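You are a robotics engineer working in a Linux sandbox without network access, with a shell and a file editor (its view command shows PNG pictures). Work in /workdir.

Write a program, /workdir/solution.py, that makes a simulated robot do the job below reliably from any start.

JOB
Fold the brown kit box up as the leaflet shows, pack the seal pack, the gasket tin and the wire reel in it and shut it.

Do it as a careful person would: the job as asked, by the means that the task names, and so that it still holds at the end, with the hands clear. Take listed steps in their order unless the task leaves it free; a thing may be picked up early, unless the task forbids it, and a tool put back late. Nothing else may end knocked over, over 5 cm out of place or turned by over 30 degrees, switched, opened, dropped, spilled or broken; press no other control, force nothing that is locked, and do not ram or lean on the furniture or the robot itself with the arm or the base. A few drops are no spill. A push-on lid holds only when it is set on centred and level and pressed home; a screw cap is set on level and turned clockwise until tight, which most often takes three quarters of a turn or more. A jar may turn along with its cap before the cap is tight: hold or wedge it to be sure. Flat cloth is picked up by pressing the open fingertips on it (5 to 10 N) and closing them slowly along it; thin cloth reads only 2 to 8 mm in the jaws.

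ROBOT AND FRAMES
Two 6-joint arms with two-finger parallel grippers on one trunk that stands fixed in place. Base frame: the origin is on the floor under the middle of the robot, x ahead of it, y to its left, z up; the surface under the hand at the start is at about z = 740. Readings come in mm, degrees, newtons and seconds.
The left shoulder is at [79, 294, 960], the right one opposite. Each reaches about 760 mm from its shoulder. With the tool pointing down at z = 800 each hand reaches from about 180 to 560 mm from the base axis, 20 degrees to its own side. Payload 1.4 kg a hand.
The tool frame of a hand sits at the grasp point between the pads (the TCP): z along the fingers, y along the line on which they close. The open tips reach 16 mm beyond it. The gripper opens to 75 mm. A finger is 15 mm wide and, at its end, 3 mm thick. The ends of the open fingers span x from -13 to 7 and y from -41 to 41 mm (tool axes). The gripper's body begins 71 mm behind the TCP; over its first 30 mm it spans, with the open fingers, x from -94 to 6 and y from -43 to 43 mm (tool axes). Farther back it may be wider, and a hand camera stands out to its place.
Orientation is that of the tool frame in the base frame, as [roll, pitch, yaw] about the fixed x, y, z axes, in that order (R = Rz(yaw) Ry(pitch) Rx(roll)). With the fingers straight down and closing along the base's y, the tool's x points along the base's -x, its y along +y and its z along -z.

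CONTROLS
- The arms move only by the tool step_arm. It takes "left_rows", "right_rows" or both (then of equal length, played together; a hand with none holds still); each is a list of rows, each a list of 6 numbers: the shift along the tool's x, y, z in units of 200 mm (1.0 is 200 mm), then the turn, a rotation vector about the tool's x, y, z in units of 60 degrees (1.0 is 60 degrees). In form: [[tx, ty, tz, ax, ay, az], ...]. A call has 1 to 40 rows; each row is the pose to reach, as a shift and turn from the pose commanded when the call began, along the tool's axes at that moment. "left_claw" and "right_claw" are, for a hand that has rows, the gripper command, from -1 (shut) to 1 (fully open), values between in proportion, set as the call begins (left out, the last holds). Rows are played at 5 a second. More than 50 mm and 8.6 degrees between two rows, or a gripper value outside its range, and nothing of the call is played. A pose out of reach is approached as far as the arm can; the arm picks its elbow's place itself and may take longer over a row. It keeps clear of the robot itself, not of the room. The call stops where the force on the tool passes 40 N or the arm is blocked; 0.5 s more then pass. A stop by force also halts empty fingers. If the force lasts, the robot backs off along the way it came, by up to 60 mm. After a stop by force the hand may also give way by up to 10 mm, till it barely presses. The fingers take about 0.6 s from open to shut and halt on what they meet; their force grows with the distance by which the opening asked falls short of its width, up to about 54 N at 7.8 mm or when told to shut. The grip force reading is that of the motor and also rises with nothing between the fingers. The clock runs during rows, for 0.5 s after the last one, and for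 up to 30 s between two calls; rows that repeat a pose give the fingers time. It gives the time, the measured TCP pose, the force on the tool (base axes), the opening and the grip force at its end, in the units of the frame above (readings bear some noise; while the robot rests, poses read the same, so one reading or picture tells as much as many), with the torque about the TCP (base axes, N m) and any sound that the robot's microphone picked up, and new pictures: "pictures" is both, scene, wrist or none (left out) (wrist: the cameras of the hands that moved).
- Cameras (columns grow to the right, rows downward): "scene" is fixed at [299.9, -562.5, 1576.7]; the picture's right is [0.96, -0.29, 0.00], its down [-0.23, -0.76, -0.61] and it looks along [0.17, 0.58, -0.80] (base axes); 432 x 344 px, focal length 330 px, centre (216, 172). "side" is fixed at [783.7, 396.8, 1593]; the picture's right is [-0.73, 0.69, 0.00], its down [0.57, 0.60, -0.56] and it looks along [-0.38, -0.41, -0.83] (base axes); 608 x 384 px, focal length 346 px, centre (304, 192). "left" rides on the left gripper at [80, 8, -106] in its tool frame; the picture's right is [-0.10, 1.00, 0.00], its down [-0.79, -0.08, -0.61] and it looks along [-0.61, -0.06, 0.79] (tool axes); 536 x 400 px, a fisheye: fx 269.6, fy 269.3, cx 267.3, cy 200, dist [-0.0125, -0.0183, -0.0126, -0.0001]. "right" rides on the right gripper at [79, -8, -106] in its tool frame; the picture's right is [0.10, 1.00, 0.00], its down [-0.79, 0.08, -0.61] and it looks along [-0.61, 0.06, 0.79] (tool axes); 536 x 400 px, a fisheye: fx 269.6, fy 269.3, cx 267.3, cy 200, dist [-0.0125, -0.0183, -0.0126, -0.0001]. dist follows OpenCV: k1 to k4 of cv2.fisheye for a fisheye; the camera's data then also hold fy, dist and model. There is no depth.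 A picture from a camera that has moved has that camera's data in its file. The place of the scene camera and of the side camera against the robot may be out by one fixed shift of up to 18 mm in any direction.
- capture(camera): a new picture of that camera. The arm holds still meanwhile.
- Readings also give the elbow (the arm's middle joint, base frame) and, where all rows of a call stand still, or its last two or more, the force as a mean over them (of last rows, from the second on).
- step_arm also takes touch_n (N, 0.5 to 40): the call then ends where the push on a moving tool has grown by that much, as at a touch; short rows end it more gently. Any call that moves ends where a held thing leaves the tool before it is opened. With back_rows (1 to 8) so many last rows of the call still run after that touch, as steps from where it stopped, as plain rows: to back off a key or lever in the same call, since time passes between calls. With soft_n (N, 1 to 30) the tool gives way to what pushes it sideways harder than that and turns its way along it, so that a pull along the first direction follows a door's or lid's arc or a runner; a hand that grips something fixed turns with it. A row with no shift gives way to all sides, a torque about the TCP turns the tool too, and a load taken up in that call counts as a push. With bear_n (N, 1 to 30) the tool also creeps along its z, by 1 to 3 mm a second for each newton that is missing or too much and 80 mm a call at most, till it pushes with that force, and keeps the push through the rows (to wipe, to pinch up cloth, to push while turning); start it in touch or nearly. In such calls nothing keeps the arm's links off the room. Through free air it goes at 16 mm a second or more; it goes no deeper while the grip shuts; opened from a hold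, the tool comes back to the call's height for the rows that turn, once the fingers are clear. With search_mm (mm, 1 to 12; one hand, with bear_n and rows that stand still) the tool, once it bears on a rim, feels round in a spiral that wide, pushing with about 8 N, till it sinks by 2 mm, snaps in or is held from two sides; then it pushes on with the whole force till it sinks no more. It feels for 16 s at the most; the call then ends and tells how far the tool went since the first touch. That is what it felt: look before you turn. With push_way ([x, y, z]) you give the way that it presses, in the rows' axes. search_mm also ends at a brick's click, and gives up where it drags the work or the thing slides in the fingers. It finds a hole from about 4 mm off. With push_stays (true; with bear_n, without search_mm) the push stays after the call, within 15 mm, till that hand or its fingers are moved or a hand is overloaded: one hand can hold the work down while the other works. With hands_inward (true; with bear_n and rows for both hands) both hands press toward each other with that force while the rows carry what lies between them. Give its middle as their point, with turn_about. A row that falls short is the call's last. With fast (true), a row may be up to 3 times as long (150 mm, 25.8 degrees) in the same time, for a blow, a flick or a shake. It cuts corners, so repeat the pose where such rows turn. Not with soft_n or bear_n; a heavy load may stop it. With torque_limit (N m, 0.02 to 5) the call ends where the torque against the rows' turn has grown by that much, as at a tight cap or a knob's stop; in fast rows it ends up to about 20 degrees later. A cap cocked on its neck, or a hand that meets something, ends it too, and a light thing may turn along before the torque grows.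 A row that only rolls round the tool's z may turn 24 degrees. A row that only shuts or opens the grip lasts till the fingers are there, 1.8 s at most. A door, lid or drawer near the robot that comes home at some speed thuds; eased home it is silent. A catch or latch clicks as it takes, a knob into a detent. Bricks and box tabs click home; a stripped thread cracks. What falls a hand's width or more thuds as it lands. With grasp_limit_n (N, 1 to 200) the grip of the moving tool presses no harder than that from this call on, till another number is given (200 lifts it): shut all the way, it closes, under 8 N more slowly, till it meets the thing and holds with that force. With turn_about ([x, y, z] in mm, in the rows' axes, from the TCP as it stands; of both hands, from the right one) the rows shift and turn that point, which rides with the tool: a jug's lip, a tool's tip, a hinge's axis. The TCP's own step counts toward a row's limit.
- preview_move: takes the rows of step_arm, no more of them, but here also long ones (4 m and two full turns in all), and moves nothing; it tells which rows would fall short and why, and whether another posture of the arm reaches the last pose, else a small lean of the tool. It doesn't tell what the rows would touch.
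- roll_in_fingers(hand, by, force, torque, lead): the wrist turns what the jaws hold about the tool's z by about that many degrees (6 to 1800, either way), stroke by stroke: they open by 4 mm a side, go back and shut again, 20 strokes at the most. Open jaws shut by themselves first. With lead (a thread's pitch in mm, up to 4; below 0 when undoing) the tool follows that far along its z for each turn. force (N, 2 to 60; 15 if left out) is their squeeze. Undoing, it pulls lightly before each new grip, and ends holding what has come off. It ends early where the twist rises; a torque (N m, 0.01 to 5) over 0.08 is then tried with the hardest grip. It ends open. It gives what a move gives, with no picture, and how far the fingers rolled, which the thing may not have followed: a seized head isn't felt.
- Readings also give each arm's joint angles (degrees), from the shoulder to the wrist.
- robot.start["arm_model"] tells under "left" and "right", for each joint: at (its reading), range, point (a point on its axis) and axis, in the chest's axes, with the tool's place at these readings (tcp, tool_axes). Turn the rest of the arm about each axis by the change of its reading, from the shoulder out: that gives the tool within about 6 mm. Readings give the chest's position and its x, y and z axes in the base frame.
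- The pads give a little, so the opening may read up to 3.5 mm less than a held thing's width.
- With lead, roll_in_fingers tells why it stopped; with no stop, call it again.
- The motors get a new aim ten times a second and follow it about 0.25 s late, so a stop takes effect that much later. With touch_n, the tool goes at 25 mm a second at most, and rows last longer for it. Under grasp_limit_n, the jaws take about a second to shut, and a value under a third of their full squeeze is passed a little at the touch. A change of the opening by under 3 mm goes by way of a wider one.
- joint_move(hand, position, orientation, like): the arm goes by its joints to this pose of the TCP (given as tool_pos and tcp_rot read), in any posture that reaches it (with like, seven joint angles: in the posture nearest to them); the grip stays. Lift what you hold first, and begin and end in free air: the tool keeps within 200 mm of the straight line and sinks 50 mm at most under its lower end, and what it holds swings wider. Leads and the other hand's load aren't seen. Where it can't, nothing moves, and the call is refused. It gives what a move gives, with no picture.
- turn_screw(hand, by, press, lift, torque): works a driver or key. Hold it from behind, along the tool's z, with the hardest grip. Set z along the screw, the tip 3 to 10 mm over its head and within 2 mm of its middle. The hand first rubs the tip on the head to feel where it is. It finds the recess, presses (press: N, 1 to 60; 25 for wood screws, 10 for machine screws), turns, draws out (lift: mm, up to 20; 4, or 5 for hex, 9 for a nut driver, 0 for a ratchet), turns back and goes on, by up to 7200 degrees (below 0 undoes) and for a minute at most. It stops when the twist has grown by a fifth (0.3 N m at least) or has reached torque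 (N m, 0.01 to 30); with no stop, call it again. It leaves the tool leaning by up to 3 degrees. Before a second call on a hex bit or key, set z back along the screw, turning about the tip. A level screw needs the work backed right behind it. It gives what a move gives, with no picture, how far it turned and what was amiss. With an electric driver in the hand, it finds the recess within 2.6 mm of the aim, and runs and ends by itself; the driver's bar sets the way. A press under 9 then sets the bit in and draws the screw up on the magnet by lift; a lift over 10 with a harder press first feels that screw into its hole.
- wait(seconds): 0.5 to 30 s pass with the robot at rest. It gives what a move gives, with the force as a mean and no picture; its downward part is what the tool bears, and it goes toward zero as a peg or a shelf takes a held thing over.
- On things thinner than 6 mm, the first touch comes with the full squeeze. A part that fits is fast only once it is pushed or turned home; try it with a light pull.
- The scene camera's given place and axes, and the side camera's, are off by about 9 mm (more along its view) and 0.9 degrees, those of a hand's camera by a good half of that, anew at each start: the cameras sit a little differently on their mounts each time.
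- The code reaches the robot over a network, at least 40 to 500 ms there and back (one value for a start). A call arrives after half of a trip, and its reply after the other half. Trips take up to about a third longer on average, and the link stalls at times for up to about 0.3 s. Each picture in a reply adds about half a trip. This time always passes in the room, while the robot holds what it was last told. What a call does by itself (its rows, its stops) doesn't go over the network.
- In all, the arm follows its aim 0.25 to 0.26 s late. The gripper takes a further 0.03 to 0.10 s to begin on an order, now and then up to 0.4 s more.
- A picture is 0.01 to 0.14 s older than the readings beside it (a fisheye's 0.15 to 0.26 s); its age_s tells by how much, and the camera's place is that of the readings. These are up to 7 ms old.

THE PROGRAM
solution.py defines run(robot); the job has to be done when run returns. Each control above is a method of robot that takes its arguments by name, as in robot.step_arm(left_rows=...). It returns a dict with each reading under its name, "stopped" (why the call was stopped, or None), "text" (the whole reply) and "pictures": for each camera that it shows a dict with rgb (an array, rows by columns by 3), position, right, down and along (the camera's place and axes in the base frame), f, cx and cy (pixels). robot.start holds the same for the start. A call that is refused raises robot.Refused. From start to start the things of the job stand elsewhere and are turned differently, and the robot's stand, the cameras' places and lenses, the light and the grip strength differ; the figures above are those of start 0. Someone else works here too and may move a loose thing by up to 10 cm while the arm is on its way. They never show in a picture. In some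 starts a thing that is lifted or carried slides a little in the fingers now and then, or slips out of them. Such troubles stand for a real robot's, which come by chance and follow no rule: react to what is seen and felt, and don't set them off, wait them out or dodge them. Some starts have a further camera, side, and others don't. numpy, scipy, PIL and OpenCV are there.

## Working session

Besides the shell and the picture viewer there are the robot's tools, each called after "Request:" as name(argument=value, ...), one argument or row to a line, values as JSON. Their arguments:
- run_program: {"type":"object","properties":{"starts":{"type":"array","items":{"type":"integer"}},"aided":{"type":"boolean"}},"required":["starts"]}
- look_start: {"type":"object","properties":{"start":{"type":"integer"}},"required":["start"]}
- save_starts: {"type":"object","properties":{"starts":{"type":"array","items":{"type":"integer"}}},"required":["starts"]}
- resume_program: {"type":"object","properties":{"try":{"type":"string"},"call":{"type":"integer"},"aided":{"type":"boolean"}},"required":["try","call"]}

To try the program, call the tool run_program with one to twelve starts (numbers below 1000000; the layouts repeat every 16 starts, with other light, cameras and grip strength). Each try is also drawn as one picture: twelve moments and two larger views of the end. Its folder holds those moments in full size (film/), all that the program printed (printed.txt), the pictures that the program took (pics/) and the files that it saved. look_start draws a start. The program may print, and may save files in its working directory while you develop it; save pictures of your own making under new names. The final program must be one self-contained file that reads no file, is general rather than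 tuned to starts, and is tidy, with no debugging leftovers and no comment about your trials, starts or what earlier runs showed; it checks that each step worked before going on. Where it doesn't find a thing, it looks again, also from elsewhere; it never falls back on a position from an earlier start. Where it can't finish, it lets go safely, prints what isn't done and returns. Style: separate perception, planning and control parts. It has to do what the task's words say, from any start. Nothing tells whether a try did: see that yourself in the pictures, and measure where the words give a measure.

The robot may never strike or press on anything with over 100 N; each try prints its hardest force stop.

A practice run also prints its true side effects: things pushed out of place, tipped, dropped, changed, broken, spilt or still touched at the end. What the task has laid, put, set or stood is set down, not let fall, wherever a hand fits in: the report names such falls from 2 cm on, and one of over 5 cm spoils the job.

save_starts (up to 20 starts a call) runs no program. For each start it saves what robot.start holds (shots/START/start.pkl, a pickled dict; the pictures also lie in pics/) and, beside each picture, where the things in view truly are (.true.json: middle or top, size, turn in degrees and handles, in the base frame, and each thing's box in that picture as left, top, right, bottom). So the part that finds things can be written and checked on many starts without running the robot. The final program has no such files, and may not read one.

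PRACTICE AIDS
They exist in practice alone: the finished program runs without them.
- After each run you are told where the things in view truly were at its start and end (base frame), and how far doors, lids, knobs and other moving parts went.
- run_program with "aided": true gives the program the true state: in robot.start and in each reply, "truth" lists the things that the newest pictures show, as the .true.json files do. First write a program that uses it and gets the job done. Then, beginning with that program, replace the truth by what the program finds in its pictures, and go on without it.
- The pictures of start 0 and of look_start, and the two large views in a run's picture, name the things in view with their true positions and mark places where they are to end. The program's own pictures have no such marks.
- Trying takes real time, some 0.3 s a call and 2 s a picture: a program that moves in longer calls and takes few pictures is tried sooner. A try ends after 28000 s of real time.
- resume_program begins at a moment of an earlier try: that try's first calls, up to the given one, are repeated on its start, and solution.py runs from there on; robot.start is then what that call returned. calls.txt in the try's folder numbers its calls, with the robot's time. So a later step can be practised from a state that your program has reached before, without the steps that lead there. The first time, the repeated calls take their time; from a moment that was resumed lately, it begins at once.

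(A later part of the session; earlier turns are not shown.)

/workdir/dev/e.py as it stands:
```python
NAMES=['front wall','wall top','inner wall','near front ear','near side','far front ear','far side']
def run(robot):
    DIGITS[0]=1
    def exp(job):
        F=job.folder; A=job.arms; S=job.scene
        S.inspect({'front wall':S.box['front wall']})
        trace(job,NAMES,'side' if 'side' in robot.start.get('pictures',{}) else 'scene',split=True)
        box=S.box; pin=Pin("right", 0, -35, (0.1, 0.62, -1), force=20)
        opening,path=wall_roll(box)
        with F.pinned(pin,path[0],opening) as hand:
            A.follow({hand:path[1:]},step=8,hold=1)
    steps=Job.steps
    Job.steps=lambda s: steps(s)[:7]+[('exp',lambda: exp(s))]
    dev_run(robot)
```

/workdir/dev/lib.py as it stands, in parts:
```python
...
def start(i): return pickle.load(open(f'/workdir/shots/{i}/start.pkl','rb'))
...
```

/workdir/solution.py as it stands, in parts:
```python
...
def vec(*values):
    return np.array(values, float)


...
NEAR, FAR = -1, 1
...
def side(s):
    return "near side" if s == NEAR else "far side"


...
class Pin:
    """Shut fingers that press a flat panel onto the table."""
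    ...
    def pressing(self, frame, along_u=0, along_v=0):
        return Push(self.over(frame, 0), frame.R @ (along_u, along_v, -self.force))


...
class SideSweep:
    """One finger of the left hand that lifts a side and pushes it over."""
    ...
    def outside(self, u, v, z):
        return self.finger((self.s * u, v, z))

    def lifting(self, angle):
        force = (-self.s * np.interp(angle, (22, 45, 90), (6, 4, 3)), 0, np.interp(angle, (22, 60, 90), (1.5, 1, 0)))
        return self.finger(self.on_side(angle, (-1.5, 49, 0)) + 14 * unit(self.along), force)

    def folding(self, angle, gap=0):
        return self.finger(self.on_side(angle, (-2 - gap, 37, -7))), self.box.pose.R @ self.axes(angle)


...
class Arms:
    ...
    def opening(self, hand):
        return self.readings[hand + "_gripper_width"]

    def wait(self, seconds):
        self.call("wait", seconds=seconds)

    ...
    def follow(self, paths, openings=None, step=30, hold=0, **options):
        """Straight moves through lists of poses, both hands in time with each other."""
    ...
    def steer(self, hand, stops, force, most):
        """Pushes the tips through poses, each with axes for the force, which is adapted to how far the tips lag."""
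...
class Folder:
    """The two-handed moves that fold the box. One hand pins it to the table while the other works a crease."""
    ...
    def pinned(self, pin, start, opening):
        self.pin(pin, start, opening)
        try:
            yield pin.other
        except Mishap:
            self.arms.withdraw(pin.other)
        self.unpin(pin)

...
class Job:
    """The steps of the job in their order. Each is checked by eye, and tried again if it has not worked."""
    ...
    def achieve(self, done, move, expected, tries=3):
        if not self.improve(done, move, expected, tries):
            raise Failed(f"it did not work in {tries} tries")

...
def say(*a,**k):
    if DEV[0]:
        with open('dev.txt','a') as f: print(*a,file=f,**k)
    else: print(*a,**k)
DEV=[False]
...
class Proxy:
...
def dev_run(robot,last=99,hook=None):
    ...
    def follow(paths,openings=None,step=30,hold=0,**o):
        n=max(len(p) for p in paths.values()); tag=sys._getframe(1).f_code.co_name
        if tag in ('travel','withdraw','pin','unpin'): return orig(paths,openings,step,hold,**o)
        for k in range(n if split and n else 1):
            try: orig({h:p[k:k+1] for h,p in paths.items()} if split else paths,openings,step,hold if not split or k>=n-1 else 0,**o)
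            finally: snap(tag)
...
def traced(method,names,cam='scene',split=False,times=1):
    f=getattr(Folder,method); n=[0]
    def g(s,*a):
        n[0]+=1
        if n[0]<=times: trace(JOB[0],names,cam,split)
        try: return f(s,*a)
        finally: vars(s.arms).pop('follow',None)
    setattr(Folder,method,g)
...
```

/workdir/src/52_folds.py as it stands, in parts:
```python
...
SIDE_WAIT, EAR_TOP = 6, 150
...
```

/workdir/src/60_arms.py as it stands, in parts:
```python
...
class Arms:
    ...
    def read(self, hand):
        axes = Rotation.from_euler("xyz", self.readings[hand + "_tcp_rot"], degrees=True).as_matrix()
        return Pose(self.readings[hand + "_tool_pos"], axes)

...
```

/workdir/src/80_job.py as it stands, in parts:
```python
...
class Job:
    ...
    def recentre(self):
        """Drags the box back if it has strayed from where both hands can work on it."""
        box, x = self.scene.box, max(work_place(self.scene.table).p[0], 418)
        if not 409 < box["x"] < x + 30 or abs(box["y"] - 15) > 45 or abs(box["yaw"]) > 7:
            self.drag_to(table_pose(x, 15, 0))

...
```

```bash
cd /workdir; cat src/38_items.py src/55_handling.py src/50_views.py src/30_camera.py
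```

```text
def greenness(warm, red):
    return ramp(np.minimum(-red, warm - red + 0.05), 0.04, 0.12)


def redness(warm, red):
    return ramp(red, 0.15, 0.3) * ramp(1.45 * red - warm, -0.05, 0.05)


def blueness(warm, red):
    return ramp(-warm, 0.08, 0.25)


Item = namedtuple("Item", "name length width height hue")
ITEMS = (Item("seal pack", 62, 40, 20, blueness), Item("gasket tin", 48, 48, 19, greenness),
         Item("wire reel", 44, 44, 19, redness))


def is_round(item):
    return item.length == item.width


def radius_of(item):
    return item.width / 2 if is_round(item) else math.hypot(item.length, item.width) / 2


def item_patterns(item, yaw, cell):
    """Masks of an item's coloured part, of what surrounds that, and of where it bears black print."""
    steps = cell * np.arange(-46 // cell, 46 // cell + 1)
    x, y, _ = np.moveaxis(level_grid(steps, steps, 0) @ turn(Z, yaw), -1, 0)
    if is_round(item):
        outside, ink = np.hypot(x, y) - item.width / 2, 0 * x
    else:
        outside = np.maximum(np.abs(x) - item.length / 2, np.abs(y - 14.5) - 5.5)
        ink = ((np.abs(x) < 26) & (np.abs(y) < 4)) / ((52 * 8) / cell ** 2)
    part = ramp(-outside, -cell / 2, cell / 2)
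    around = (1 - part) * (outside < 9)
    part *= outside > -11
    return part / part.sum(), (around / around.sum()).astype(np.float32), ink.astype(np.float32)


def match_item(camera, item, xs, ys, yaws, floor):
    """The best score and place (x, y, yaw) of an item's top in one picture."""
    cell = xs[1] - xs[0]
    grid = level_grid(xs, ys, floor + item.height)
    clear = camera.from_above(camera.clear, grid)
    hue = camera.from_above(item.hue(*np.moveaxis(camera.tints, -1, 0)), grid) * clear
    logs = np.log(camera.from_above(camera.brightness, grid) + 6)
    ink = ramp(cv2.morphologyEx(logs, cv2.MORPH_BLACKHAT, np.ones((11 // cell | 1,) * 2, np.uint8)), 0, 0.2) * clear * (1 - hue)
    ink -= cv2.GaussianBlur(ramp(camera.from_above(camera.card, grid), -0.5, 0.5), (0, 0), 3 / cell)
    best = (-np.inf,)
    for yaw in [0] if is_round(item) else yaws:
        fills = [cv2.matchTemplate(image, pattern, cv2.TM_CCORR)
                 for image, pattern in zip((hue, np.maximum(hue, 0.3 * (1 - clear)), ink), item_patterns(item, yaw, cell))]
        scores = fills[0] * (0.7 if not is_round(item) else 1) * (1 + 0.6 * fills[2]) - 2 * fills[1]
        row, column = np.unravel_index(scores.argmax(), scores.shape)
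        best = max(best, (scores.max(), xs[row + 46 // cell], ys[column + 46 // cell], yaw))
    return best


def find_item(cameras, item, near=(440, -70), reach=(300, 620), floor=0):
    """The pose of the foot of an item, and how well it matches (0 to 1)."""
    xs, ys = (round(middle) + np.arange(-span - 46, span + 47, 2) for middle, span in zip(near, reach))
    found = [match_item(camera, item, xs, ys, range(0, 360, 10), floor) for camera in cameras]
    camera, (_, x, y, yaw) = max(zip(cameras, found), key=lambda pair: pair[1])
    score, x, y, yaw = match_item(camera, item, x + np.arange(-52, 53), y + np.arange(-52, 53), range(yaw - 10, yaw + 11, 2), floor)
    return table_pose(x, y, yaw).shifted(floor * Z), score


class Region:
    """A part of the table top, given as a mask on a grid."""

    CELL = 2
    XS, YS = np.arange(130, 800, CELL), np.arange(-660, 560, CELL)
    GRID = level_grid(XS, YS, 0)

    def __init__(self, mask):
        self.distances = self.CELL * cv2.distanceTransform((mask == 0).astype(np.uint8), cv2.DIST_L2, 5).clip(0, 1000)

    @classmethod
    def cells(cls, points):
        return np.round((np.asarray(points)[..., :2] - cls.GRID[0, 0, :2]) / cls.CELL).astype(np.int32)

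    @classmethod
    def inside(cls, polygons):
        mask = np.zeros(cls.GRID.shape[:2], np.uint8)
        for polygon in polygons:
            cv2.fillPoly(mask, [cls.cells(polygon)[:, ::-1]], 1)
        return cls(mask)

    def distance(self, points):
        cells = np.clip(self.cells(points), 0, np.subtract(self.distances.shape, 1))
        return self.distances[cells[..., 0], cells[..., 1]]


def blank_outlines(pose):
    return [pose(panel.outline) for panel in PANELS.values()]


def find_line(evidence, xs, spans, least):
    """The first line (x at y = 0, slope) across the table that shows evidence over most of one of the spans; or None."""
    evidence = np.nan_to_num(np.fmax.reduce([np.roll(evidence, shift, 0) for shift in (-1, 0, 1)]), nan=np.inf)
    slopes, lines = np.arange(-0.2, 0.201, 0.01), []
    for low, high in spans:
        columns, middle = np.flatnonzero((Region.YS > low) & (Region.YS < high)), (low + high) / 2
        rows = (xs[:, None, None] + slopes[:, None] * (Region.YS[columns] - middle) - Region.XS[0]) / Region.CELL
        values = np.sort(evidence[np.round(rows).astype(int).clip(0, len(Region.XS) - 1), columns])
        seen = np.isfinite(values).sum(-1, keepdims=True)
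        strengths = np.where(seen > 60, np.take_along_axis(values, seen // 4, -1), 0)[..., 0]
        for first in np.flatnonzero(strengths.max(1) > least)[:1]:
            row, column = np.unravel_index(strengths[first:first + 6].argmax(), strengths.shape)
            lines.append((strengths[first + row, column], xs[first + row] - slopes[column] * middle, slopes[column]))
    if not lines:
        return None
    first = min(lines, key=lambda line: (line[1] - xs[0]) * (xs[1] - xs[0]))
    return max(line for line in lines if abs(line[1] - first[1]) < 35)[1:]


class Table:
    """A top view of the table round the flat blank: its near edge, the foot of the leaflet, and what else is on it."""

    def __init__(self, cameras, blank, places):
        grid = Region.GRID
        open_table = Region.inside(blank_outlines(blank.pose)).distances > 14
        rises, lines, bare = [], [], []
        for camera in cameras:
            logs = np.log(camera.from_above(camera.brightness, grid) + 6)
            shown = cv2.resize(camera.shows(grid[::4, ::4]).astype(np.uint8), logs.shape[::-1], interpolation=cv2.INTER_NEAREST)
            steep = camera.pose.p[2] - TABLE_Z > 0.55 * np.linalg.norm(grid - camera.pose.p, axis=-1)
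            unseen = np.where(cv2.erode(shown, np.ones((9, 9), np.uint8)) & steep & open_table, 0, np.nan)
            rises.append(np.roll(logs, -3, 0) - np.roll(logs, 3, 0) + unseen)
            lines.append(cv2.morphologyEx(logs, cv2.MORPH_BLACKHAT, np.ones((9, 1), np.uint8)) + unseen)
            contrast = cv2.morphologyEx(logs, cv2.MORPH_GRADIENT, np.ones((3, 3), np.uint8))
            tint = np.abs(camera.from_above(camera.tints, grid)).max(-1)
            bare.append(((contrast < 0.07) & (tint < 0.13) & (camera.from_above(camera.clear, grid) > 0.5)) + unseen)
        blank_xs = np.vstack(blank_outlines(blank.pose))[:, 0]
        spans = [(y, y + 220) for y in range(-340, 40, 40)]
        self.edge = find_line(np.fmax.reduce(rises), np.arange(400, 150, -2), [(-550, 400)], 0.1) or (blank["x"] - 130, 0)
        self.foot = find_line(np.fmax.reduce(lines), np.arange(480, 760, 2), spans, 0.06) or (blank_xs.max() + 20, 0)
        bare = np.fmax.reduce(bare)
        within = (grid[..., 0] > self.near_limit(grid[..., 1]) + 10) & (grid[..., 0] < self.far_limit(grid[..., 1]) - 10)
        by_items = np.any([np.linalg.norm(grid - place.p, axis=-1) < radius_of(item) + 16 for item, place in places.items()], 0)
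        speck = np.ones((3, 3), np.uint8)
        self.clutter = Region(cv2.morphologyEx(((bare < 0.5) & within & ~by_items).astype(np.uint8), cv2.MORPH_OPEN, speck))
        self.not_bare = Region(cv2.morphologyEx((~(((bare > 0.5) | by_items) & within)).astype(np.uint8), cv2.MORPH_OPEN, speck))

    def near_limit(self, y):
        return self.edge[0] + self.edge[1] * y

    def far_limit(self, y):
        return self.foot[0] + self.foot[1] * y


# ---------------------------------------------------------------- planning: making room and handling the items

WORK_AREA = np.array([(u, v, 0) for u, v in mirrored([(70, -385), (112, -350), (155, -300), (170, -150), (170, 185),
                                                      (120, 230), (55, 262)])], float)
SPOTS = dict(zip(ITEMS, ((-33, 24), (42, 30), (15, -36))))
PACKING_ROOM = vec(-75, -70), vec(75, 58)  # clear of where the wings and the flap come down


def work_place(table, y=5):
    """Where the blank is folded: well on the table, and clear of the robot's stand and of the leaflet."""
    farthest = min(table.far_limit(y - 140) - 143, table.far_limit(y + 140) - 143, table.far_limit(y + 45) - 150)
    return table_pose(min(max(425, table.near_limit(y) + 122), farthest), y, 0)


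def needed_room(blank, goal):
    """The part of the table that is needed to drag the blank to its goal and to fold it there."""
    outlines = [outline for share in np.linspace(0, 1, 12) for outline in blank_outlines(blank.pose.towards(goal, share))]
    return Region((Region.inside(outlines).distances < 12) | (Region.inside([goal(WORK_AREA)]).distances == 0))


def parking_spots(item, places, table, needed):
    """Bare spots out of the way for an item, the handiest first."""
    spots, here = Region.GRID[::5, ::5].reshape(-1, 3), places[item].p
    room = np.min([table.not_bare.distance(spots), needed.distance(spots)] +
                  [np.linalg.norm(spots - place.p, axis=1) - radius_of(other) - 10 for other, place in places.items()
                   if other != item], 0) - radius_of(item)
    cost = np.linalg.norm(spots - here, axis=1) + 0.7 * np.abs(spots[:, 0] - 400) - 6 * np.minimum(room, 25)
    return [spots[k] for k in np.argsort(cost) if room[k] > 4]


def hand_for(place):
    return "left" if place.p[1] > -50 else "right"


def corners_of(item):
    return np.array([(a * item.length / 2, b * item.width / 2, 0) for a in (-1, 1) for b in (-1, 1)])


def is_packed(item, place, box):
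    inside = box.pose.inverse() @ place
    points, radius = (inside.p[None], item.width / 2) if is_round(item) else (inside(corners_of(item)), 0)
    return bool((points[:, :2] - radius > PACKING_ROOM[0]).all() and (points[:, :2] + radius < PACKING_ROOM[1]).all())


def load_spheres(item, grasp):
    """Spheres in the tool frame that cover a held item."""
    centres = corners_of(item) - 11 * np.sign(corners_of(item)) + item.height / 2 * Z
    return np.column_stack([grasp.inverse()(centres), np.full(4, 13)])


class Handling:
    """Chooses how a hand takes hold of an item and how it sets it down."""

    ROOMY = 8

    def __init__(self, router, table, hand, item):
        self.router, self.table, self.hand, self.item = router, table, hand, item

    def merit(self, pose, opening):
        """The hand's clearance at a pose, less a penalty for not quite reaching it."""
        kinematics = self.router.kinematics[self.hand]
        joints = kinematics.joints_for(pose)
        centres, radii = self.router.body(self.hand, joints, hand_spheres(opening))
        clutter = np.hypot(self.table.clutter.distance(centres), np.maximum(centres[:, 2] - TABLE_Z - 30, 0)) - radii
        room = min(self.router.room((centres, radii), floor=0), clutter.min(), self.ROOMY)
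        return room - np.dot(kinematics.true_pose(joints).gap(pose), (0.5, 1))

    def grasp(self, place, opening):
        """The tool's pose in the frame of the item."""
        options = []
        for lean in (0, 12, -12, 24, -24, 34):
            for yaw in range(0, 360, 20 if is_round(self.item) else 180):
                axes = turn(Z, yaw) @ turn(Y, lean)
                grasp = hand_pose(Pose(), (0, 0, 11), axes @ -Z, axes @ -X, (0, 0, 9))
                options.append((self.merit(place @ grasp, opening) - 0.15 * abs(lean), grasp))
            merit, grasp = max(options, key=lambda option: option[0])
            if merit > self.ROOMY - 0.15 * abs(lean) - 2:
                break
        return grasp

    def setting(self, targets, grasp, opening):
        """The first of some places for the item at which the hand has room, or else the best."""
        options = []
        for target in targets:
            options.append((self.merit(target @ grasp, opening), target))
            if options[-1][0] > self.ROOMY - 1:
                break
        return max(options, key=lambda option: option[0])[1]


# ---------------------------------------------------------------- planning: where the hands go

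def hand_pose(frame, place, along, camera_side, point=TIP, force=None):
    """The tool pose that puts a point of the fingers at a place; all is given in a frame."""
    R = tool_axes(along, camera_side)
    pose = frame @ Pose(np.asarray(place, float) - R @ point, R)
    return pose if force is None else Push(pose, frame.R @ force, point)


def view(frame, u, v, z, lean_u, lean_v, swing):
    """A pose for looking; the camera is swung anticlockwise from the robot's side of the hand."""
    return hand_pose(frame, (u, v, z), (lean_u, lean_v, -1), turn(Z, swing) @ -X)


def view_pair(frame, u, v, z, lean_u, lean_v, swing):
    """Mirrored poses for both hands, leaning inwards and with the cameras swung outwards."""
    return {hand: view(frame, u, m * v, z, lean_u, -m * lean_v, -m * swing) for hand, m in zip(HANDS, (1, -1))}


def survey_views(shift=0):
    """High views that together cover the table."""
    frame = table_pose(400 + shift, -50, 0)
    return [view_pair(frame, *values) for values in
            ((0, 400, 200, 0.1, 0, 90), (20, 200, 190, 0.15, 0.2, 80), (10, 170, 220, 0.45, 0, 0))]


def calibration_views(blank):
    """Varied close views of the flat blank."""
    frame = table_pose(max(blank["x"], 420), blank["y"] - 30, 0)
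    return [view_pair(frame, *values) for values in
            ((-40, 120, 130, 0.1, 0.6, 50), (20, 120, 110, 0.4, 0.5, 10), (-80, 130, 110, 0.1, 0.2, -30),
             (-80, 110, 90, -0.1, 0.9, 70), (-50, 150, 160, 0.1, 0.1, 70))]


def box_views(box):
    """Pairs of views from which the box can be measured, the best first."""
    if box["back wall"] + box["lid"] > 100:
        pairs = (((30, 110, 140, 0, -0.5, -80), (-40, -130, 180, 0.15, 0.3, -30)),
                 ((-60, 150, 120, 0.3, -0.7, 0), (-10, -150, 130, 0, 0.5, -20)))
    elif box["back wall"] + box["lid"] > 22:
        pairs = (((-40, 20, 140, 0.1, -0.6, -50), (-80, -250, 200, 0.3, 0.15, 0)),
                 ((-80, -60, 125, 0.3, -0.6, 10), (20, -250, 240, 0.2, 0.2, 70)))
    else:
        pairs = (((-90, 130, 125, 0.1, -0.4, -20), (30, -130, 120, 0.1, 0.25, 70)),
                 ((20, 130, 130, 0, -0.5, -60), (-80, -160, 110, 0.2, 0.1, -10)))
    frame = table_pose(np.clip(box["x"], 385, 470), box["y"], 0)
    return [{hand: view(frame, *values) for hand, values in zip(HANDS, pair)} for pair in pairs]


def item_view(place):
    """A view from just above an item."""
    x, y = place.p[:2]
    return hand_pose(table_pose(max(x - 15, 300), y, 0), (0, 0, 95), (0.15, 0, -1), Y if y > -50 else -Y)

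# ---------------------------------------------------------------- perception

class Camera:
    """A picture with its lens and its place. Colours are balanced, so that the table is grey."""

    def __init__(self, picture, pose=None, white=(1, 1, 1), card_tint=0.3):
        self.rgb = (picture["rgb"] / np.asarray(white)).astype(np.float32)
        self.card_tint = card_tint
        self.robot = np.zeros((0, 3)), np.zeros(0)
        axes = np.column_stack([picture["right"], picture["down"], picture["along"]])
        self.pose = pose or Pose(picture["position"], Rotation.from_matrix(axes).as_matrix())
        self.focal = vec(picture["f"], picture.get("fy", picture["f"]))
        self.centre = vec(picture["cx"], picture["cy"])
        self.fisheye = picture["dist"] if picture.get("model") == "fisheye" else None

    @cached_property
    def tints(self):
        """Per pixel: the logarithms of red over blue and of red over green."""
        logs = np.log(cv2.GaussianBlur(self.rgb, (0, 0), 0.7) + 6)
        return logs[..., :1] - logs[..., :0:-1]

    @cached_property
    def card(self):
        """Per pixel: from 1 on brown card to -1 on anything else."""
        warm, red = self.tints[..., 0], self.tints[..., 1]
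        shade = np.log(np.maximum(0.8 * np.percentile(self.brightness, 92) / (self.brightness + 6), 1))
        brown = np.minimum((warm - 0.2 * shade) / self.card_tint, 1)
        brown *= np.clip(2.5 - np.abs(red - 0.42 * warm) / (0.04 + 0.1 * np.abs(warm)), 0, 1)
        return np.clip((brown - 0.5) / 0.4, -1, 1).astype(np.float32)

    @cached_property
    def brightness(self):
        return cv2.GaussianBlur(self.rgb, (0, 0), 0.7).max(-1)

    @cached_property
    def darkness(self):
        """Per pixel: the logarithm of how much darker it is than card that lies flat."""
        lit = self.brightness[self.card > 0.5]
        return np.log((np.percentile(lit, 75) if len(lit) else 150) / (self.brightness + 3)).astype(np.float32)

    @cached_property
    def clear(self):
        """Per pixel: 1, or 0 where it is too dark to tell what is there."""
        return ((self.brightness > 0.28 * np.percentile(self.brightness, 92)) | (self.card > 0.5)).astype(np.float32)

    def _stretch(self, angle):
        k, a2 = self.fisheye, angle * angle
        return 1 + a2 * (k[0] + a2 * (k[1] + a2 * (k[2] + a2 * k[3])))

    def project(self, points, pose=None):
        pose = pose or self.pose
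        local = (points - pose.p) @ pose.R
        if self.fisheye is None:
            return local[..., :2] / np.maximum(local[..., 2:], 1e-3) * self.focal + self.centre
        radius = np.hypot(local[..., 0], local[..., 1]) + 1e-9
        angle = np.minimum(np.arctan2(radius, local[..., 2]), 1.35)
        return local[..., :2] * (angle * self._stretch(angle) / radius)[..., None] * self.focal + self.centre

    def local_rays(self, pixels):
        m = (np.asarray(pixels, float) - self.centre) / self.focal
        radius = np.linalg.norm(m, axis=-1) + 1e-9
        angle = np.arctan(radius)
        if self.fisheye is not None:
            for _ in range(12):
                angle = np.minimum(radius / self._stretch(angle), 1.4)
        return np.concatenate([m * (np.sin(angle) / radius)[..., None], np.cos(angle)[..., None]], -1)

    def on_level(self, pixels, z):
        rays = self.local_rays(pixels) @ self.pose.R.T
        return self.pose.p + rays * ((z - self.pose.p[2]) / rays[..., 2])[..., None]

    def sees(self, pixels, margin=6):
        rows, columns = self.rgb.shape[:2]
        inside = ((pixels > margin) & (pixels < (columns - margin, rows - margin))).all(-1)
        if self.fisheye is not None:
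            inside &= np.linalg.norm(pixels - self.centre, axis=-1) < 260 - margin
        return inside

    def shows(self, points):
        """Which points lie in the picture with no part of the robot before them."""
        rays = points - self.pose.p
        lengths = np.linalg.norm(rays, axis=-1, keepdims=True)
        centres = self.robot[0] - self.pose.p
        along = np.clip((rays / lengths) @ centres.T, 0, lengths)
        nearest = (centres ** 2).sum(1) - 2 * along * ((rays / lengths) @ centres.T) + along ** 2
        return self.sees(self.project(points)) & (nearest > self.robot[1] ** 2).all(-1)

    def from_above(self, image, points, unseen=0):
        """An image's values where it shows these points."""
        pixels = self.project(points)
        values = sample(image, pixels)
        values[~self.sees(pixels)] = unseen
        return values


def ramp(values, low, high):
    return np.clip((values - low) / (high - low), 0, 1).astype(np.float32)


def level_grid(xs, ys, height):
    return np.stack(np.broadcast_arrays(xs[:, None], ys, TABLE_Z + height), -1)


def white_of(cameras):
    """The colour cast of one camera, from the table in its pictures; overexposed spots count last."""
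    grid = level_grid(np.arange(360, 580, 5), np.arange(-500, 400, 5), 0).reshape(-1, 3)
    colours = []
    for camera in cameras:
        seen = camera.from_above(camera.rgb, grid)
        seen = seen[seen.min(1) > 0.65 * np.percentile(seen.min(1), 90)]
        logs = np.log(seen / seen.mean(1, keepdims=True))
        typical = np.median(logs[seen.min(1) >= np.percentile(seen.min(1), 75)], 0)
        colours.append(seen[np.abs(logs - typical).max(1) < 0.05])
    colours = np.vstack(colours)
    unclipped = colours[colours.max(1) < 250]
    colours = unclipped if len(unclipped) > 100 else colours
    return np.median(colours / colours.mean(1, keepdims=True), 0)


def sample(image, pixels):
    """Interpolated values of an image at an array of pixel positions."""
    flat = pixels.reshape(-1, 2).astype(np.float32)
    grid = np.vstack([flat, np.zeros((-len(flat) % 1024, 2), np.float32)]).reshape(-1, 1024, 2)
    values = cv2.remap(image, grid[..., 0], grid[..., 1], cv2.INTER_LINEAR)
    return values.reshape((-1,) + image.shape[2:])[:len(flat)].reshape(pixels.shape[:-1] + image.shape[2:])


FINGERTIPS = np.array([[5.5, -39, 16], [5.5, 39, 16]])


def find_fingertip(brightness, near):
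    """Pixel of the point of a dark finger that reaches up the picture, or None."""
    x0, y0 = int(near[0]) - 32, int(near[1]) - 30
    window = cv2.resize(brightness[y0:y0 + 72, x0:x0 + 64], None, fx=4, fy=4, interpolation=cv2.INTER_CUBIC)
    dark = np.percentile(window[-40:], 10)
    labels = cv2.connectedComponents((window < dark + 35).astype(np.uint8))[1]
    if not labels[-1].any():
        return None
    ys, xs = np.nonzero(labels == np.bincount(labels[-1][labels[-1] > 0]).argmax())
    top = ys.min()
    column = xs[ys == top][0]
    if top < 12 or top > 240 or column < 10:
        return None
    behind = np.median(window[max(0, top - 24):top - 6, column - 10:column + 10])
    labels = cv2.connectedComponents((window[top - 10:top + 30] < (dark + behind) / 2).astype(np.uint8))[1]
    label = labels[-1, int(xs[ys == top + 29].mean())]
    ys, xs = np.nonzero(labels == label)
    if label == 0 or behind < dark + 50 or np.ptp(xs) > 70:
        return None
    return vec(x0 + (xs[ys < ys.min() + 8].mean() + 0.5) / 4 - 0.5, y0 + (top - 10 + ys.min()) / 4 - 0.5)


def locate_tool(cameras, mount):
    """The tool's pose in the frame of its camera, from the open fingertips in its pictures."""
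    camera, tips = cameras[0], []
    for near in camera.project(FINGERTIPS, mount):
        found = [find_fingertip(c.rgb.max(-1), near) for c in cameras]
        found = [pixel for pixel in found if pixel is not None]
        if not found:
            return None
        tips.append(np.median(found, 0))

    def misfit(d):
        return np.r_[(camera.project(FINGERTIPS, mount @ small_pose(d)) - tips).ravel() / 0.3, d[:3] / 6, d[3:] / 0.5]

    return (mount @ small_pose(least_squares(misfit, np.zeros(6)).x)).inverse()
```

```bash
cd /workdir; ls dev runs | head -150; grep -l getcwd dev/*.py; cat dev/lib.py; cat dev/mk.py; grep -n "gripper_force" runs/068_start21/calls.txt | head -3; head -c 1500 runs/068_start21/calls.txt
```

```text
dev:
audit.py
dry.py
dry2.py
e.py
e_flip.py
e_full.py
ed.py
lib.py
man.py
mk.py
mont.py
pics.py
refit.py
rig.py
views.py

runs:
002_start12
003_start12
003_start4
004_start12
005_start12
006_start12
007_start12
008_start12
009_start12
010_start12
011_start12
012_start12
013_start12
014_start12
015_start12
016_start12
017_start12
018_start12
019_start12
020_start12
021_start12
022_start12
023_start12
024_start12
025_start12
026_start12
027_start12
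028_start12
029_start12
030_start12
031_start12
032_start12
033_start12
034_start12
035_start12
036_start12
037_start12
038_start12
039_start12
040_start12
041_start12
042_start12
043_start12
044_start12
045_start12
046_start12
047_start12
048_start12
049_start12
050_start12
051_start12
052_start12
053_start12
054_start1
054_start11
054_start15
054_start6
055_start1
055_start11
055_start12
055_start6
056_start1
056_start11
056_start12
057_start0
057_start11
057_start12
057_start2
057_start3
057_start5
058_start0
059_start12
060_start0
060_start11
060_start12
060_start2
060_start3
060_start5
061_start1
061_start10
061_start15
061_start4
061_start6
061_start7
061_start8
061_start9
062_start6
063_start13
063_start14
063_start4
064_start1
064_start13
064_start14
064_start15
064_start4
064_start6
064_start7
064_start9
065_start4
066_start4
067_start13
067_start4
068_start16
068_start18
068_start19
068_start21
068_start24
068_start26
068_start27
068_start28
068_start4
069_start28
import glob
for f in sorted(glob.glob('/workdir/src/*.py'))+['/workdir/dev/rig.py']: exec(compile(open(f).read(),f,'exec'))
def start(i): return pickle.load(open(f'/workdir/shots/{i}/start.pkl','rb'))
KIN={h:Kinematics(start(12),h) for h in HANDS}; BOX=table_pose(430,20,0)
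RT=Router(KIN)
def arm(h,T,w,B,q=None):
    k=KIN[h]; P=Push(B@T,B.R@T.force,T.point); q=k.joints_for(P,q); qc=q+k.strain(q,P); sp=hand_spheres(w)
    return q,RT.body(h,q,sp),RT.body(h,qc,sp)
def apart(L,R,B=BOX,wl=0,wr=0):
    a=arm('left',L,wl,B); b=arm('right',R,wr,B); return round(RT.apart(a[1],b[1])),round(RT.apart(a[2],b[2]))
def room(h,T,w,B,ang=None,fingers=False):
    q,b,bc=arm(h,T,w,B); RT.blocks=[]
    if ang is not None: RT.avoid(Box(dict(ang,x=B.p[0],y=B.p[1],yaw=to_rotvec(B.R)[2])),None,{})
    sp=hand_spheres(w); keep=np.r_[(sp[:,2]<-50)|fingers,np.ones(10,bool)]
    stand=(distance_to_block(bc[0],*RT.STAND)-bc[1]).min()
    return round(RT.room((b[0][keep],b[1][keep]))),round(stand),round((B@T).gap(KIN[h].chain(q)[0])[1])
import json
def truth(i):
    T={}
    for f in glob.glob(f'/workdir/shots/{i}/**/*.true.json',recursive=True):
        d=json.load(open(f)); d=d if isinstance(d,list) else d['things']
        for t in d: T[t['name']]=t
    return T
def show(ims,cols,name='a'):
    from PIL import Image
    ims=[Image.fromarray(np.clip(i if i.ndim==3 else np.dstack([i]*3),0,255).astype(np.uint8)) for i in ims]
    W=max(i.width for i in ims); H=max(i.height for i in ims); M=Image.new('RGB',(W*cols,H*((len(ims)+cols-1)//cols)))
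    for k,im in enumerate(ims): M.paste(im,(k%cols*W,k//cols*H))
    M.save(f'/workdir/v/{name}.png')
def log(run): return pickle.load(open(glob.glob(f'/workdir/runs/{run}_*/log.pkl')[0],'rb'))
def draw(cam,box,eye=None,reach=3):
    im=np.clip(cam.rgb,0,255).astype(np.uint8).copy(); c=Contour(cam,box,eye or cam.pose); o=c.offsets(cam,reach)
    for p,a,k in zip(c.pixels,c.contrast!=0,o):
        cv2.circle(im,(int(round(p[0]*4)),int(round(p[1]*4))),4,((0,80,255) if a else (0,200,0)) if abs(k)<1.6 else (255,0,0),-1,cv2.LINE_AA,2)
    return im
def cardim(cam): return np.dstack([(cam.card+1)*127]*2+[np.where(cam.clear>0,(cam.card+1)*127,120)])
def rd(run,name='log'): return loads(open(f'/workdir/runs/{run}/{name}.pkl','rb').read())
def cam_of(e,eyes=None):
    if eyes: return eyes.develop(e['shot'])
    c=Camera(e['shot'].picture,e['pose'],e['white'],e['tint']); ce,ra=e['shot'].robot; k=np.linalg.norm(ce-c.pose.p,axis=1)>ra+25; c.robot=ce[k],ra[k]; return c
def true_to_mine(run):
    eyes=rd(run,'state_b'); L=rd(run); e,b,m=_cal(eyes.arms.kinematics,eyes.groups); return eyes,L,b.pose@Box(L[-1]['box']).pose.inverse()
def ins_cams(run,cache={}):
    if run not in cache: cache[run]=rd(run),rd(run,'ins')
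    L,I=cache[run]; return [(i,[cam_of(L[k]) for k in i['shots']],L[i['shots'][-1]]['call']) for i in I]
import sys,glob,base64,zlib
# mk.py [exp.py [state.pkl...]]   (no argument: the final program)
s=''.join(open(f).read() for f in sorted(glob.glob('/workdir/src/*.py')))
if len(sys.argv)>1:
    s+=open('/workdir/dev/rig.py').read()
    if len(sys.argv)>2: s+='\nSTATE=zlib.decompress(base64.b64decode(%r))\n'%base64.b64encode(zlib.compress(open(sys.argv[2],'rb').read()))
    s+=open(sys.argv[1]).read()
compile(s,'s','exec'); open('/workdir/solution.py','w').write(s)
1 6.0 s step_arm
2 6.0 s capture
3 6.2 s capture
4 9.7 s step_arm
5 9.8 s capture
6 9.9 s capture
7 14.1 s step_arm
8 14.2 s capture
9 14.3 s capture
10 31.4 s step_arm
11 31.5 s capture
12 36.5 s step_arm
13 36.6 s capture
14 46.4 s step_arm
15 46.5 s capture
16 54.5 s step_arm
17 54.6 s capture
18 61.6 s step_arm
19 61.7 s capture
20 64.3 s step_arm
21 68.0 s step_arm
22 69.8 s step_arm
23 75.7 s step_arm
24 76.9 s step_arm
25 78.3 s step_arm
26 79.1 s step_arm
27 80.5 s step_arm
28 82.3 s step_arm
29 87.6 s step_arm
30 89.0 s step_arm
31 89.0 s capture
32 92.7 s step_arm
33 92.8 s capture
34 95.2 s step_arm
35 98.9 s step_arm
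36 100.1 s step_arm
37 104.6 s step_arm
38 105.8 s step_arm
39 107.5 s step_arm
40 109.0 s step_arm
41 110.8 s step_arm
42 113.3 s step_arm
43 114.7 s step_arm
44 114.8 s capture
45 121.6 s step_arm
46 123.7 s step_arm
47 127.1 s step_arm
48 128.3 s step_arm
49 130.7 s step_arm
50 134.2 s step_arm
51 135.8 s step_arm
52 135.8 s capture
53 135.9 s capture
54 140.8 s step_arm
55 140.9 s capture
56 141.0 s capture
57 146.1 s step_arm
58 148.2 s step_arm
59 149.9 s step_arm
60 151.0 s step_arm
61 152.0 s step_arm
62 154.3 s step_arm
63 157.7 s step_arm
64 159.5 s step_arm
65 159.5 s capture
66 159.7 s capture
67 163.5 s step_arm
68 163.6 s capture
69 163.7 s capture
70 166.5 s step_arm
71 166.6 s capture
72 166.7 s capture
73 169.8 s step_arm
74 169.9 s capture
75 170.0 s capture
76 174.6 s step_arm
77 174.7 s capture
78 174.8 s capture
79 178.3 s step_ar
```

```bash
cd /workdir; ls shots; cat > /tmp/t5.py <<'E'
exec(open('/workdir/dev/lib.py').read())
import os
for i in sorted(map(int,os.listdir('/workdir/shots'))):
    s=start(i); print(i,s['left_tool_pos'],s['right_tool_pos'],s['pictures']['left']['f'])
E
python3 /tmp/t5.py | head -40; cat runs/068_start28/printed.txt | head -5; grep -v "^  T" runs/068_start28/dev.txt | cut -c1-200 | sed -n 1,60p
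```

```text
0
1
10
11
12
13
14
15
2
3
4
5
6
7
8
9
0 [341.3, 200.3, 950.7] [322.7, -86.0, 950.4] 269.6
1 [277.3, 444.3, 976.1] [303.8, -137.9, 1016.4] 269.6
2 [302.5, 249.8, 998.7] [264.6, -59.8, 983.5] 269.6
3 [272.7, 20.7, 953.1] [311.6, -335.8, 1017.9] 269.6
4 [337.8, 245.1, 984.1] [273.6, -3.9, 951.8] 269.6
5 [336.3, 513.6, 951.4] [312.9, -118.4, 950.7] 269.6
6 [360.0, 168.0, 950.1] [349.8, -183.1, 950.3] 269.6
7 [315.9, 236.9, 977.6] [267.7, -55.8, 996.2] 269.6
8 [316.3, 105.8, 951.1] [326.3, -223.4, 1007.4] 269.6
9 [294.3, 158.9, 996.8] [260.3, -84.5, 1016.0] 269.6
10 [340.9, 197.6, 951.0] [260.8, -77.2, 983.1] 269.6
11 [319.4, 92.8, 950.6] [287.6, -167.9, 1013.0] 269.6
12 [241.1, 486.5, 985.0] [264.5, -65.8, 1002.7] 269.6
13 [243.1, 484.9, 1020.5] [325.4, -79.4, 950.5] 269.6
14 [261.5, 76.6, 979.5] [285.1, -170.9, 1010.6] 269.6
15 [313.9, 238.6, 950.7] [271.5, -18.5, 950.8] 269.6
reached 7
== 0 find the blank and the items call 0 real 0
calib [6] misfit 1.34
[11] n1 seal pack [352. 304.] true [353. 302. 750.]
[13] n1 gasket tin [559. 329.] true [560. 323. 749.]
[15] n1 wire reel [ 326. -397.] true [ 328. -396.  749.]
== 1 make room call 15 real 138
== 2 lay the blank ready call 15 real 138
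[24] t72 n2 q0.90 at 424,13,0.9 err -0.9,3.8,-0.1 
calib [6, 10] misfit 0.70
== 3 crease the sides call 39 real 246
[56] t141 n4 q0.90 at 416,10,0.9 err -9.4,-0.0,-0.1 BW=1/-0 LID=2/3 FL=0/1
[70] t177 n2 q0.90 at 416,10,0.9 err -9.4,-0.2,-0.1 BW=1/-0 LID=9/10 FL=1/1
[102] t271 n2 q0.89 at 400,32,-0.9 err -9.2,0.7,0.1 LID=7/9 FL=19/18 nS=25/24 fS=17/15
== 4 raise the sides call 102 real 578
[120] t313 n2 q0.88 at 399,32,-0.7 err -10.1,-0.3,-0.7 fS=78/79
[142] t362 n2 q0.87 at 399,32,-0.8 err -9.9,-0.3,-0.8 nS=78/77
[151] t380 n2 q0.88 at 415,17,-0.9 err -9.4,0.0,0.1 
== 5 fold the ears in call 151 real 744
[165] t417 n2 q0.86 at 414,18,-0.8 err -9.6,0.7,0.2 fS=79/79 fFE=89/87
[179] t454 n2 q0.86 at 414,19,-1.5 err -10.0,0.4,-0.5 nS=78/78 nFE=88/86
[193] t494 n2 q0.85 at 414,18,-1.8 err -9.9,-1.2,-0.8 fS=79/79 fBE=89/89
[207] t537 n2 q0.86 at 414,16,-0.8 err -9.5,-0.6,-0.8 nS=77/78 nBE=87/88
== 6 raise the front wall call 207 real 1037
[221] t570 n2 q0.87 at 412,17,-0.6 err -10.6,-0.4,-0.6 FW=7/7
[243] t614 n2 q0.80 at 412,15,-0.6 err -11.4,-1.7,-0.6 FW=55/58 WT=26/31 IW=12/2
== 7 lock the inner wall call 243 real 1155
[275] t678 n4 q0.78 at 412,4,2.3 err -9.7,-0.3,-0.7 FW=58/58 WT=46/54 IW=20/12 nS=77/78 nFE=55/86 fS=78/79 fFE=101/90
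  # 286 ['stopped in row 9 (left hand): the held thing left the tool; the commanded pose is now the measured one']
  MISHAP ('stopped in row 9 (left hand): the held thing left the tool; the commanded pose is now the measured one',) ['play:1518', 'follow:1446', 'follow:2276', 'unpin:1681']
  anchor left [0.7 1. ] [1.  0.3] False
  anchor right [4.7 0.8] [2.4 0.4] False
[299] t744 n4 q0.80 at 420,-28,1.9 err -9.8,-0.6,-0.1 FW=15/16 WT=55/64 IW=19/8 nS=78/78 nFE=85/82 fS=79/79 fFE=77/73 fBE=88/76
[320] t823 n4 q0.78 at 425,-74,0.5 err -9.9,-0.2,-0.5 FW=13/14 WT=53/67 IW=26/8 nS=78/78 nFE=88/85 fS=75/75 fFE=78/76 fBE=87/75
[341] t896 n4 q0.77 at 435,-75,0.7 err -10.7,0.2,-0.3 FW=12/12 WT=61/81 IW=30/6 nS=78/78 nFE=90/86 fS=80/79 fFE=86/83 fBE=87/75
[362] t972 n4 q0.76 at 441,-75,0.0 err -10.2,0.1,0.0 FW=12/12 WT=63/84 IW=33/7 nS=78/78 nFE=90/86 fS=79/79 fFE=86/83 fBE=87/75
('FAILED', Failed('the inner wall does not stay in'))
== end 7 call 362 clock 972 real 1822
```

```bash
cd /workdir; python3 - <<'E'
exec(open('/workdir/dev/lib.py').read())
P={i:start(i)['left_tool_pos']+start(i)['right_tool_pos'] for i in range(16)}
open('dev/layouts.py','w').write('LAYOUTS=%r\ndef layout_of(robot): return min(LAYOUTS,key=lambda i:np.linalg.norm(np.r_[robot.start["left_tool_pos"],robot.start["right_tool_pos"]]-LAYOUTS[i]))\n'%P)
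E
cat dev/layouts.py > dev/e.py; cat >> dev/e.py <<'E'
_pinch=Folder.pinch
def pinch(s,hand,pose,opening=0):
    try: _pinch(s,hand,pose,opening)
    finally: say('  pinch',hand,'w%.1f F%.0f'%(s.arms.opening(hand),s.arms.readings[hand+'_gripper_force']))
Folder.pinch=pinch
def weak_side(self, s, attempt):
    box, arms, sweep = self.box, self.arms, SideSweep(self.box, s)
    pin = Pin("right", -55 if s == FAR else 20, -22, (0.1, 0.72, -1), force=20)
    with self.pinned(pin, sweep.outside(142, 27, 45), sweep.OPENING) as hand:
        arms.follow({hand: [sweep.outside(142, 27, 5)]}, step=10, hold=1)
        arms.follow({hand: [sweep.lifting(22)], pin.hand: [pin.pressing(box.pose, 2 * s)]}, step=8)
        arms.follow({hand: [sweep.lifting(angle) for angle in (30, 40, 52, 65, 78, 90)]}, step=8)
        arms.steer(hand, [sweep.folding(angle) for angle in (95, 105, 115, 125, 135,139)], vec(4, 0, 0), 7)
        arms.wait(3)
        arms.follow({hand: [sweep.folding(angle, 4)[0] for angle in (130, 110)] +
                           [sweep.outside(100, 35, 45), sweep.outside(100, 55, 80)]}, step=20)
def weak_sides(self):
    for s in (FAR, NEAR):
        self.achieve(lambda box: box[side(s)] > 73, partial(self.folder.raise_side, s), {side(s): 78})
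    self.recentre()
def run(robot):
    global SIDE_WAIT,EAR_TOP
    n=layout_of(robot); V=0 if n in (0,3,5,10) else 1 if n in (12,2,8,6) else 2
    DEV[0]=True; say('layout',n,'variant',V)
    if V==0: SIDE_WAIT=20
    else: Folder.raise_side=weak_side; Job.raise_sides=weak_sides
    if V==2: EAR_TOP=138
    traced('lock_front',['front wall','wall top','inner wall','near front ear','far front ear','near side','far side'],times=3)
    traced('fold_wing',['back wall','lid','near wing','far wing'],times=1)
    dev_run(robot,last=99 if V==0 else 7)
E
python3 dev/mk.py dev/e.py; python3 -c "exec(open('/workdir/solution.py').read())"
```

```text
(no output)
```

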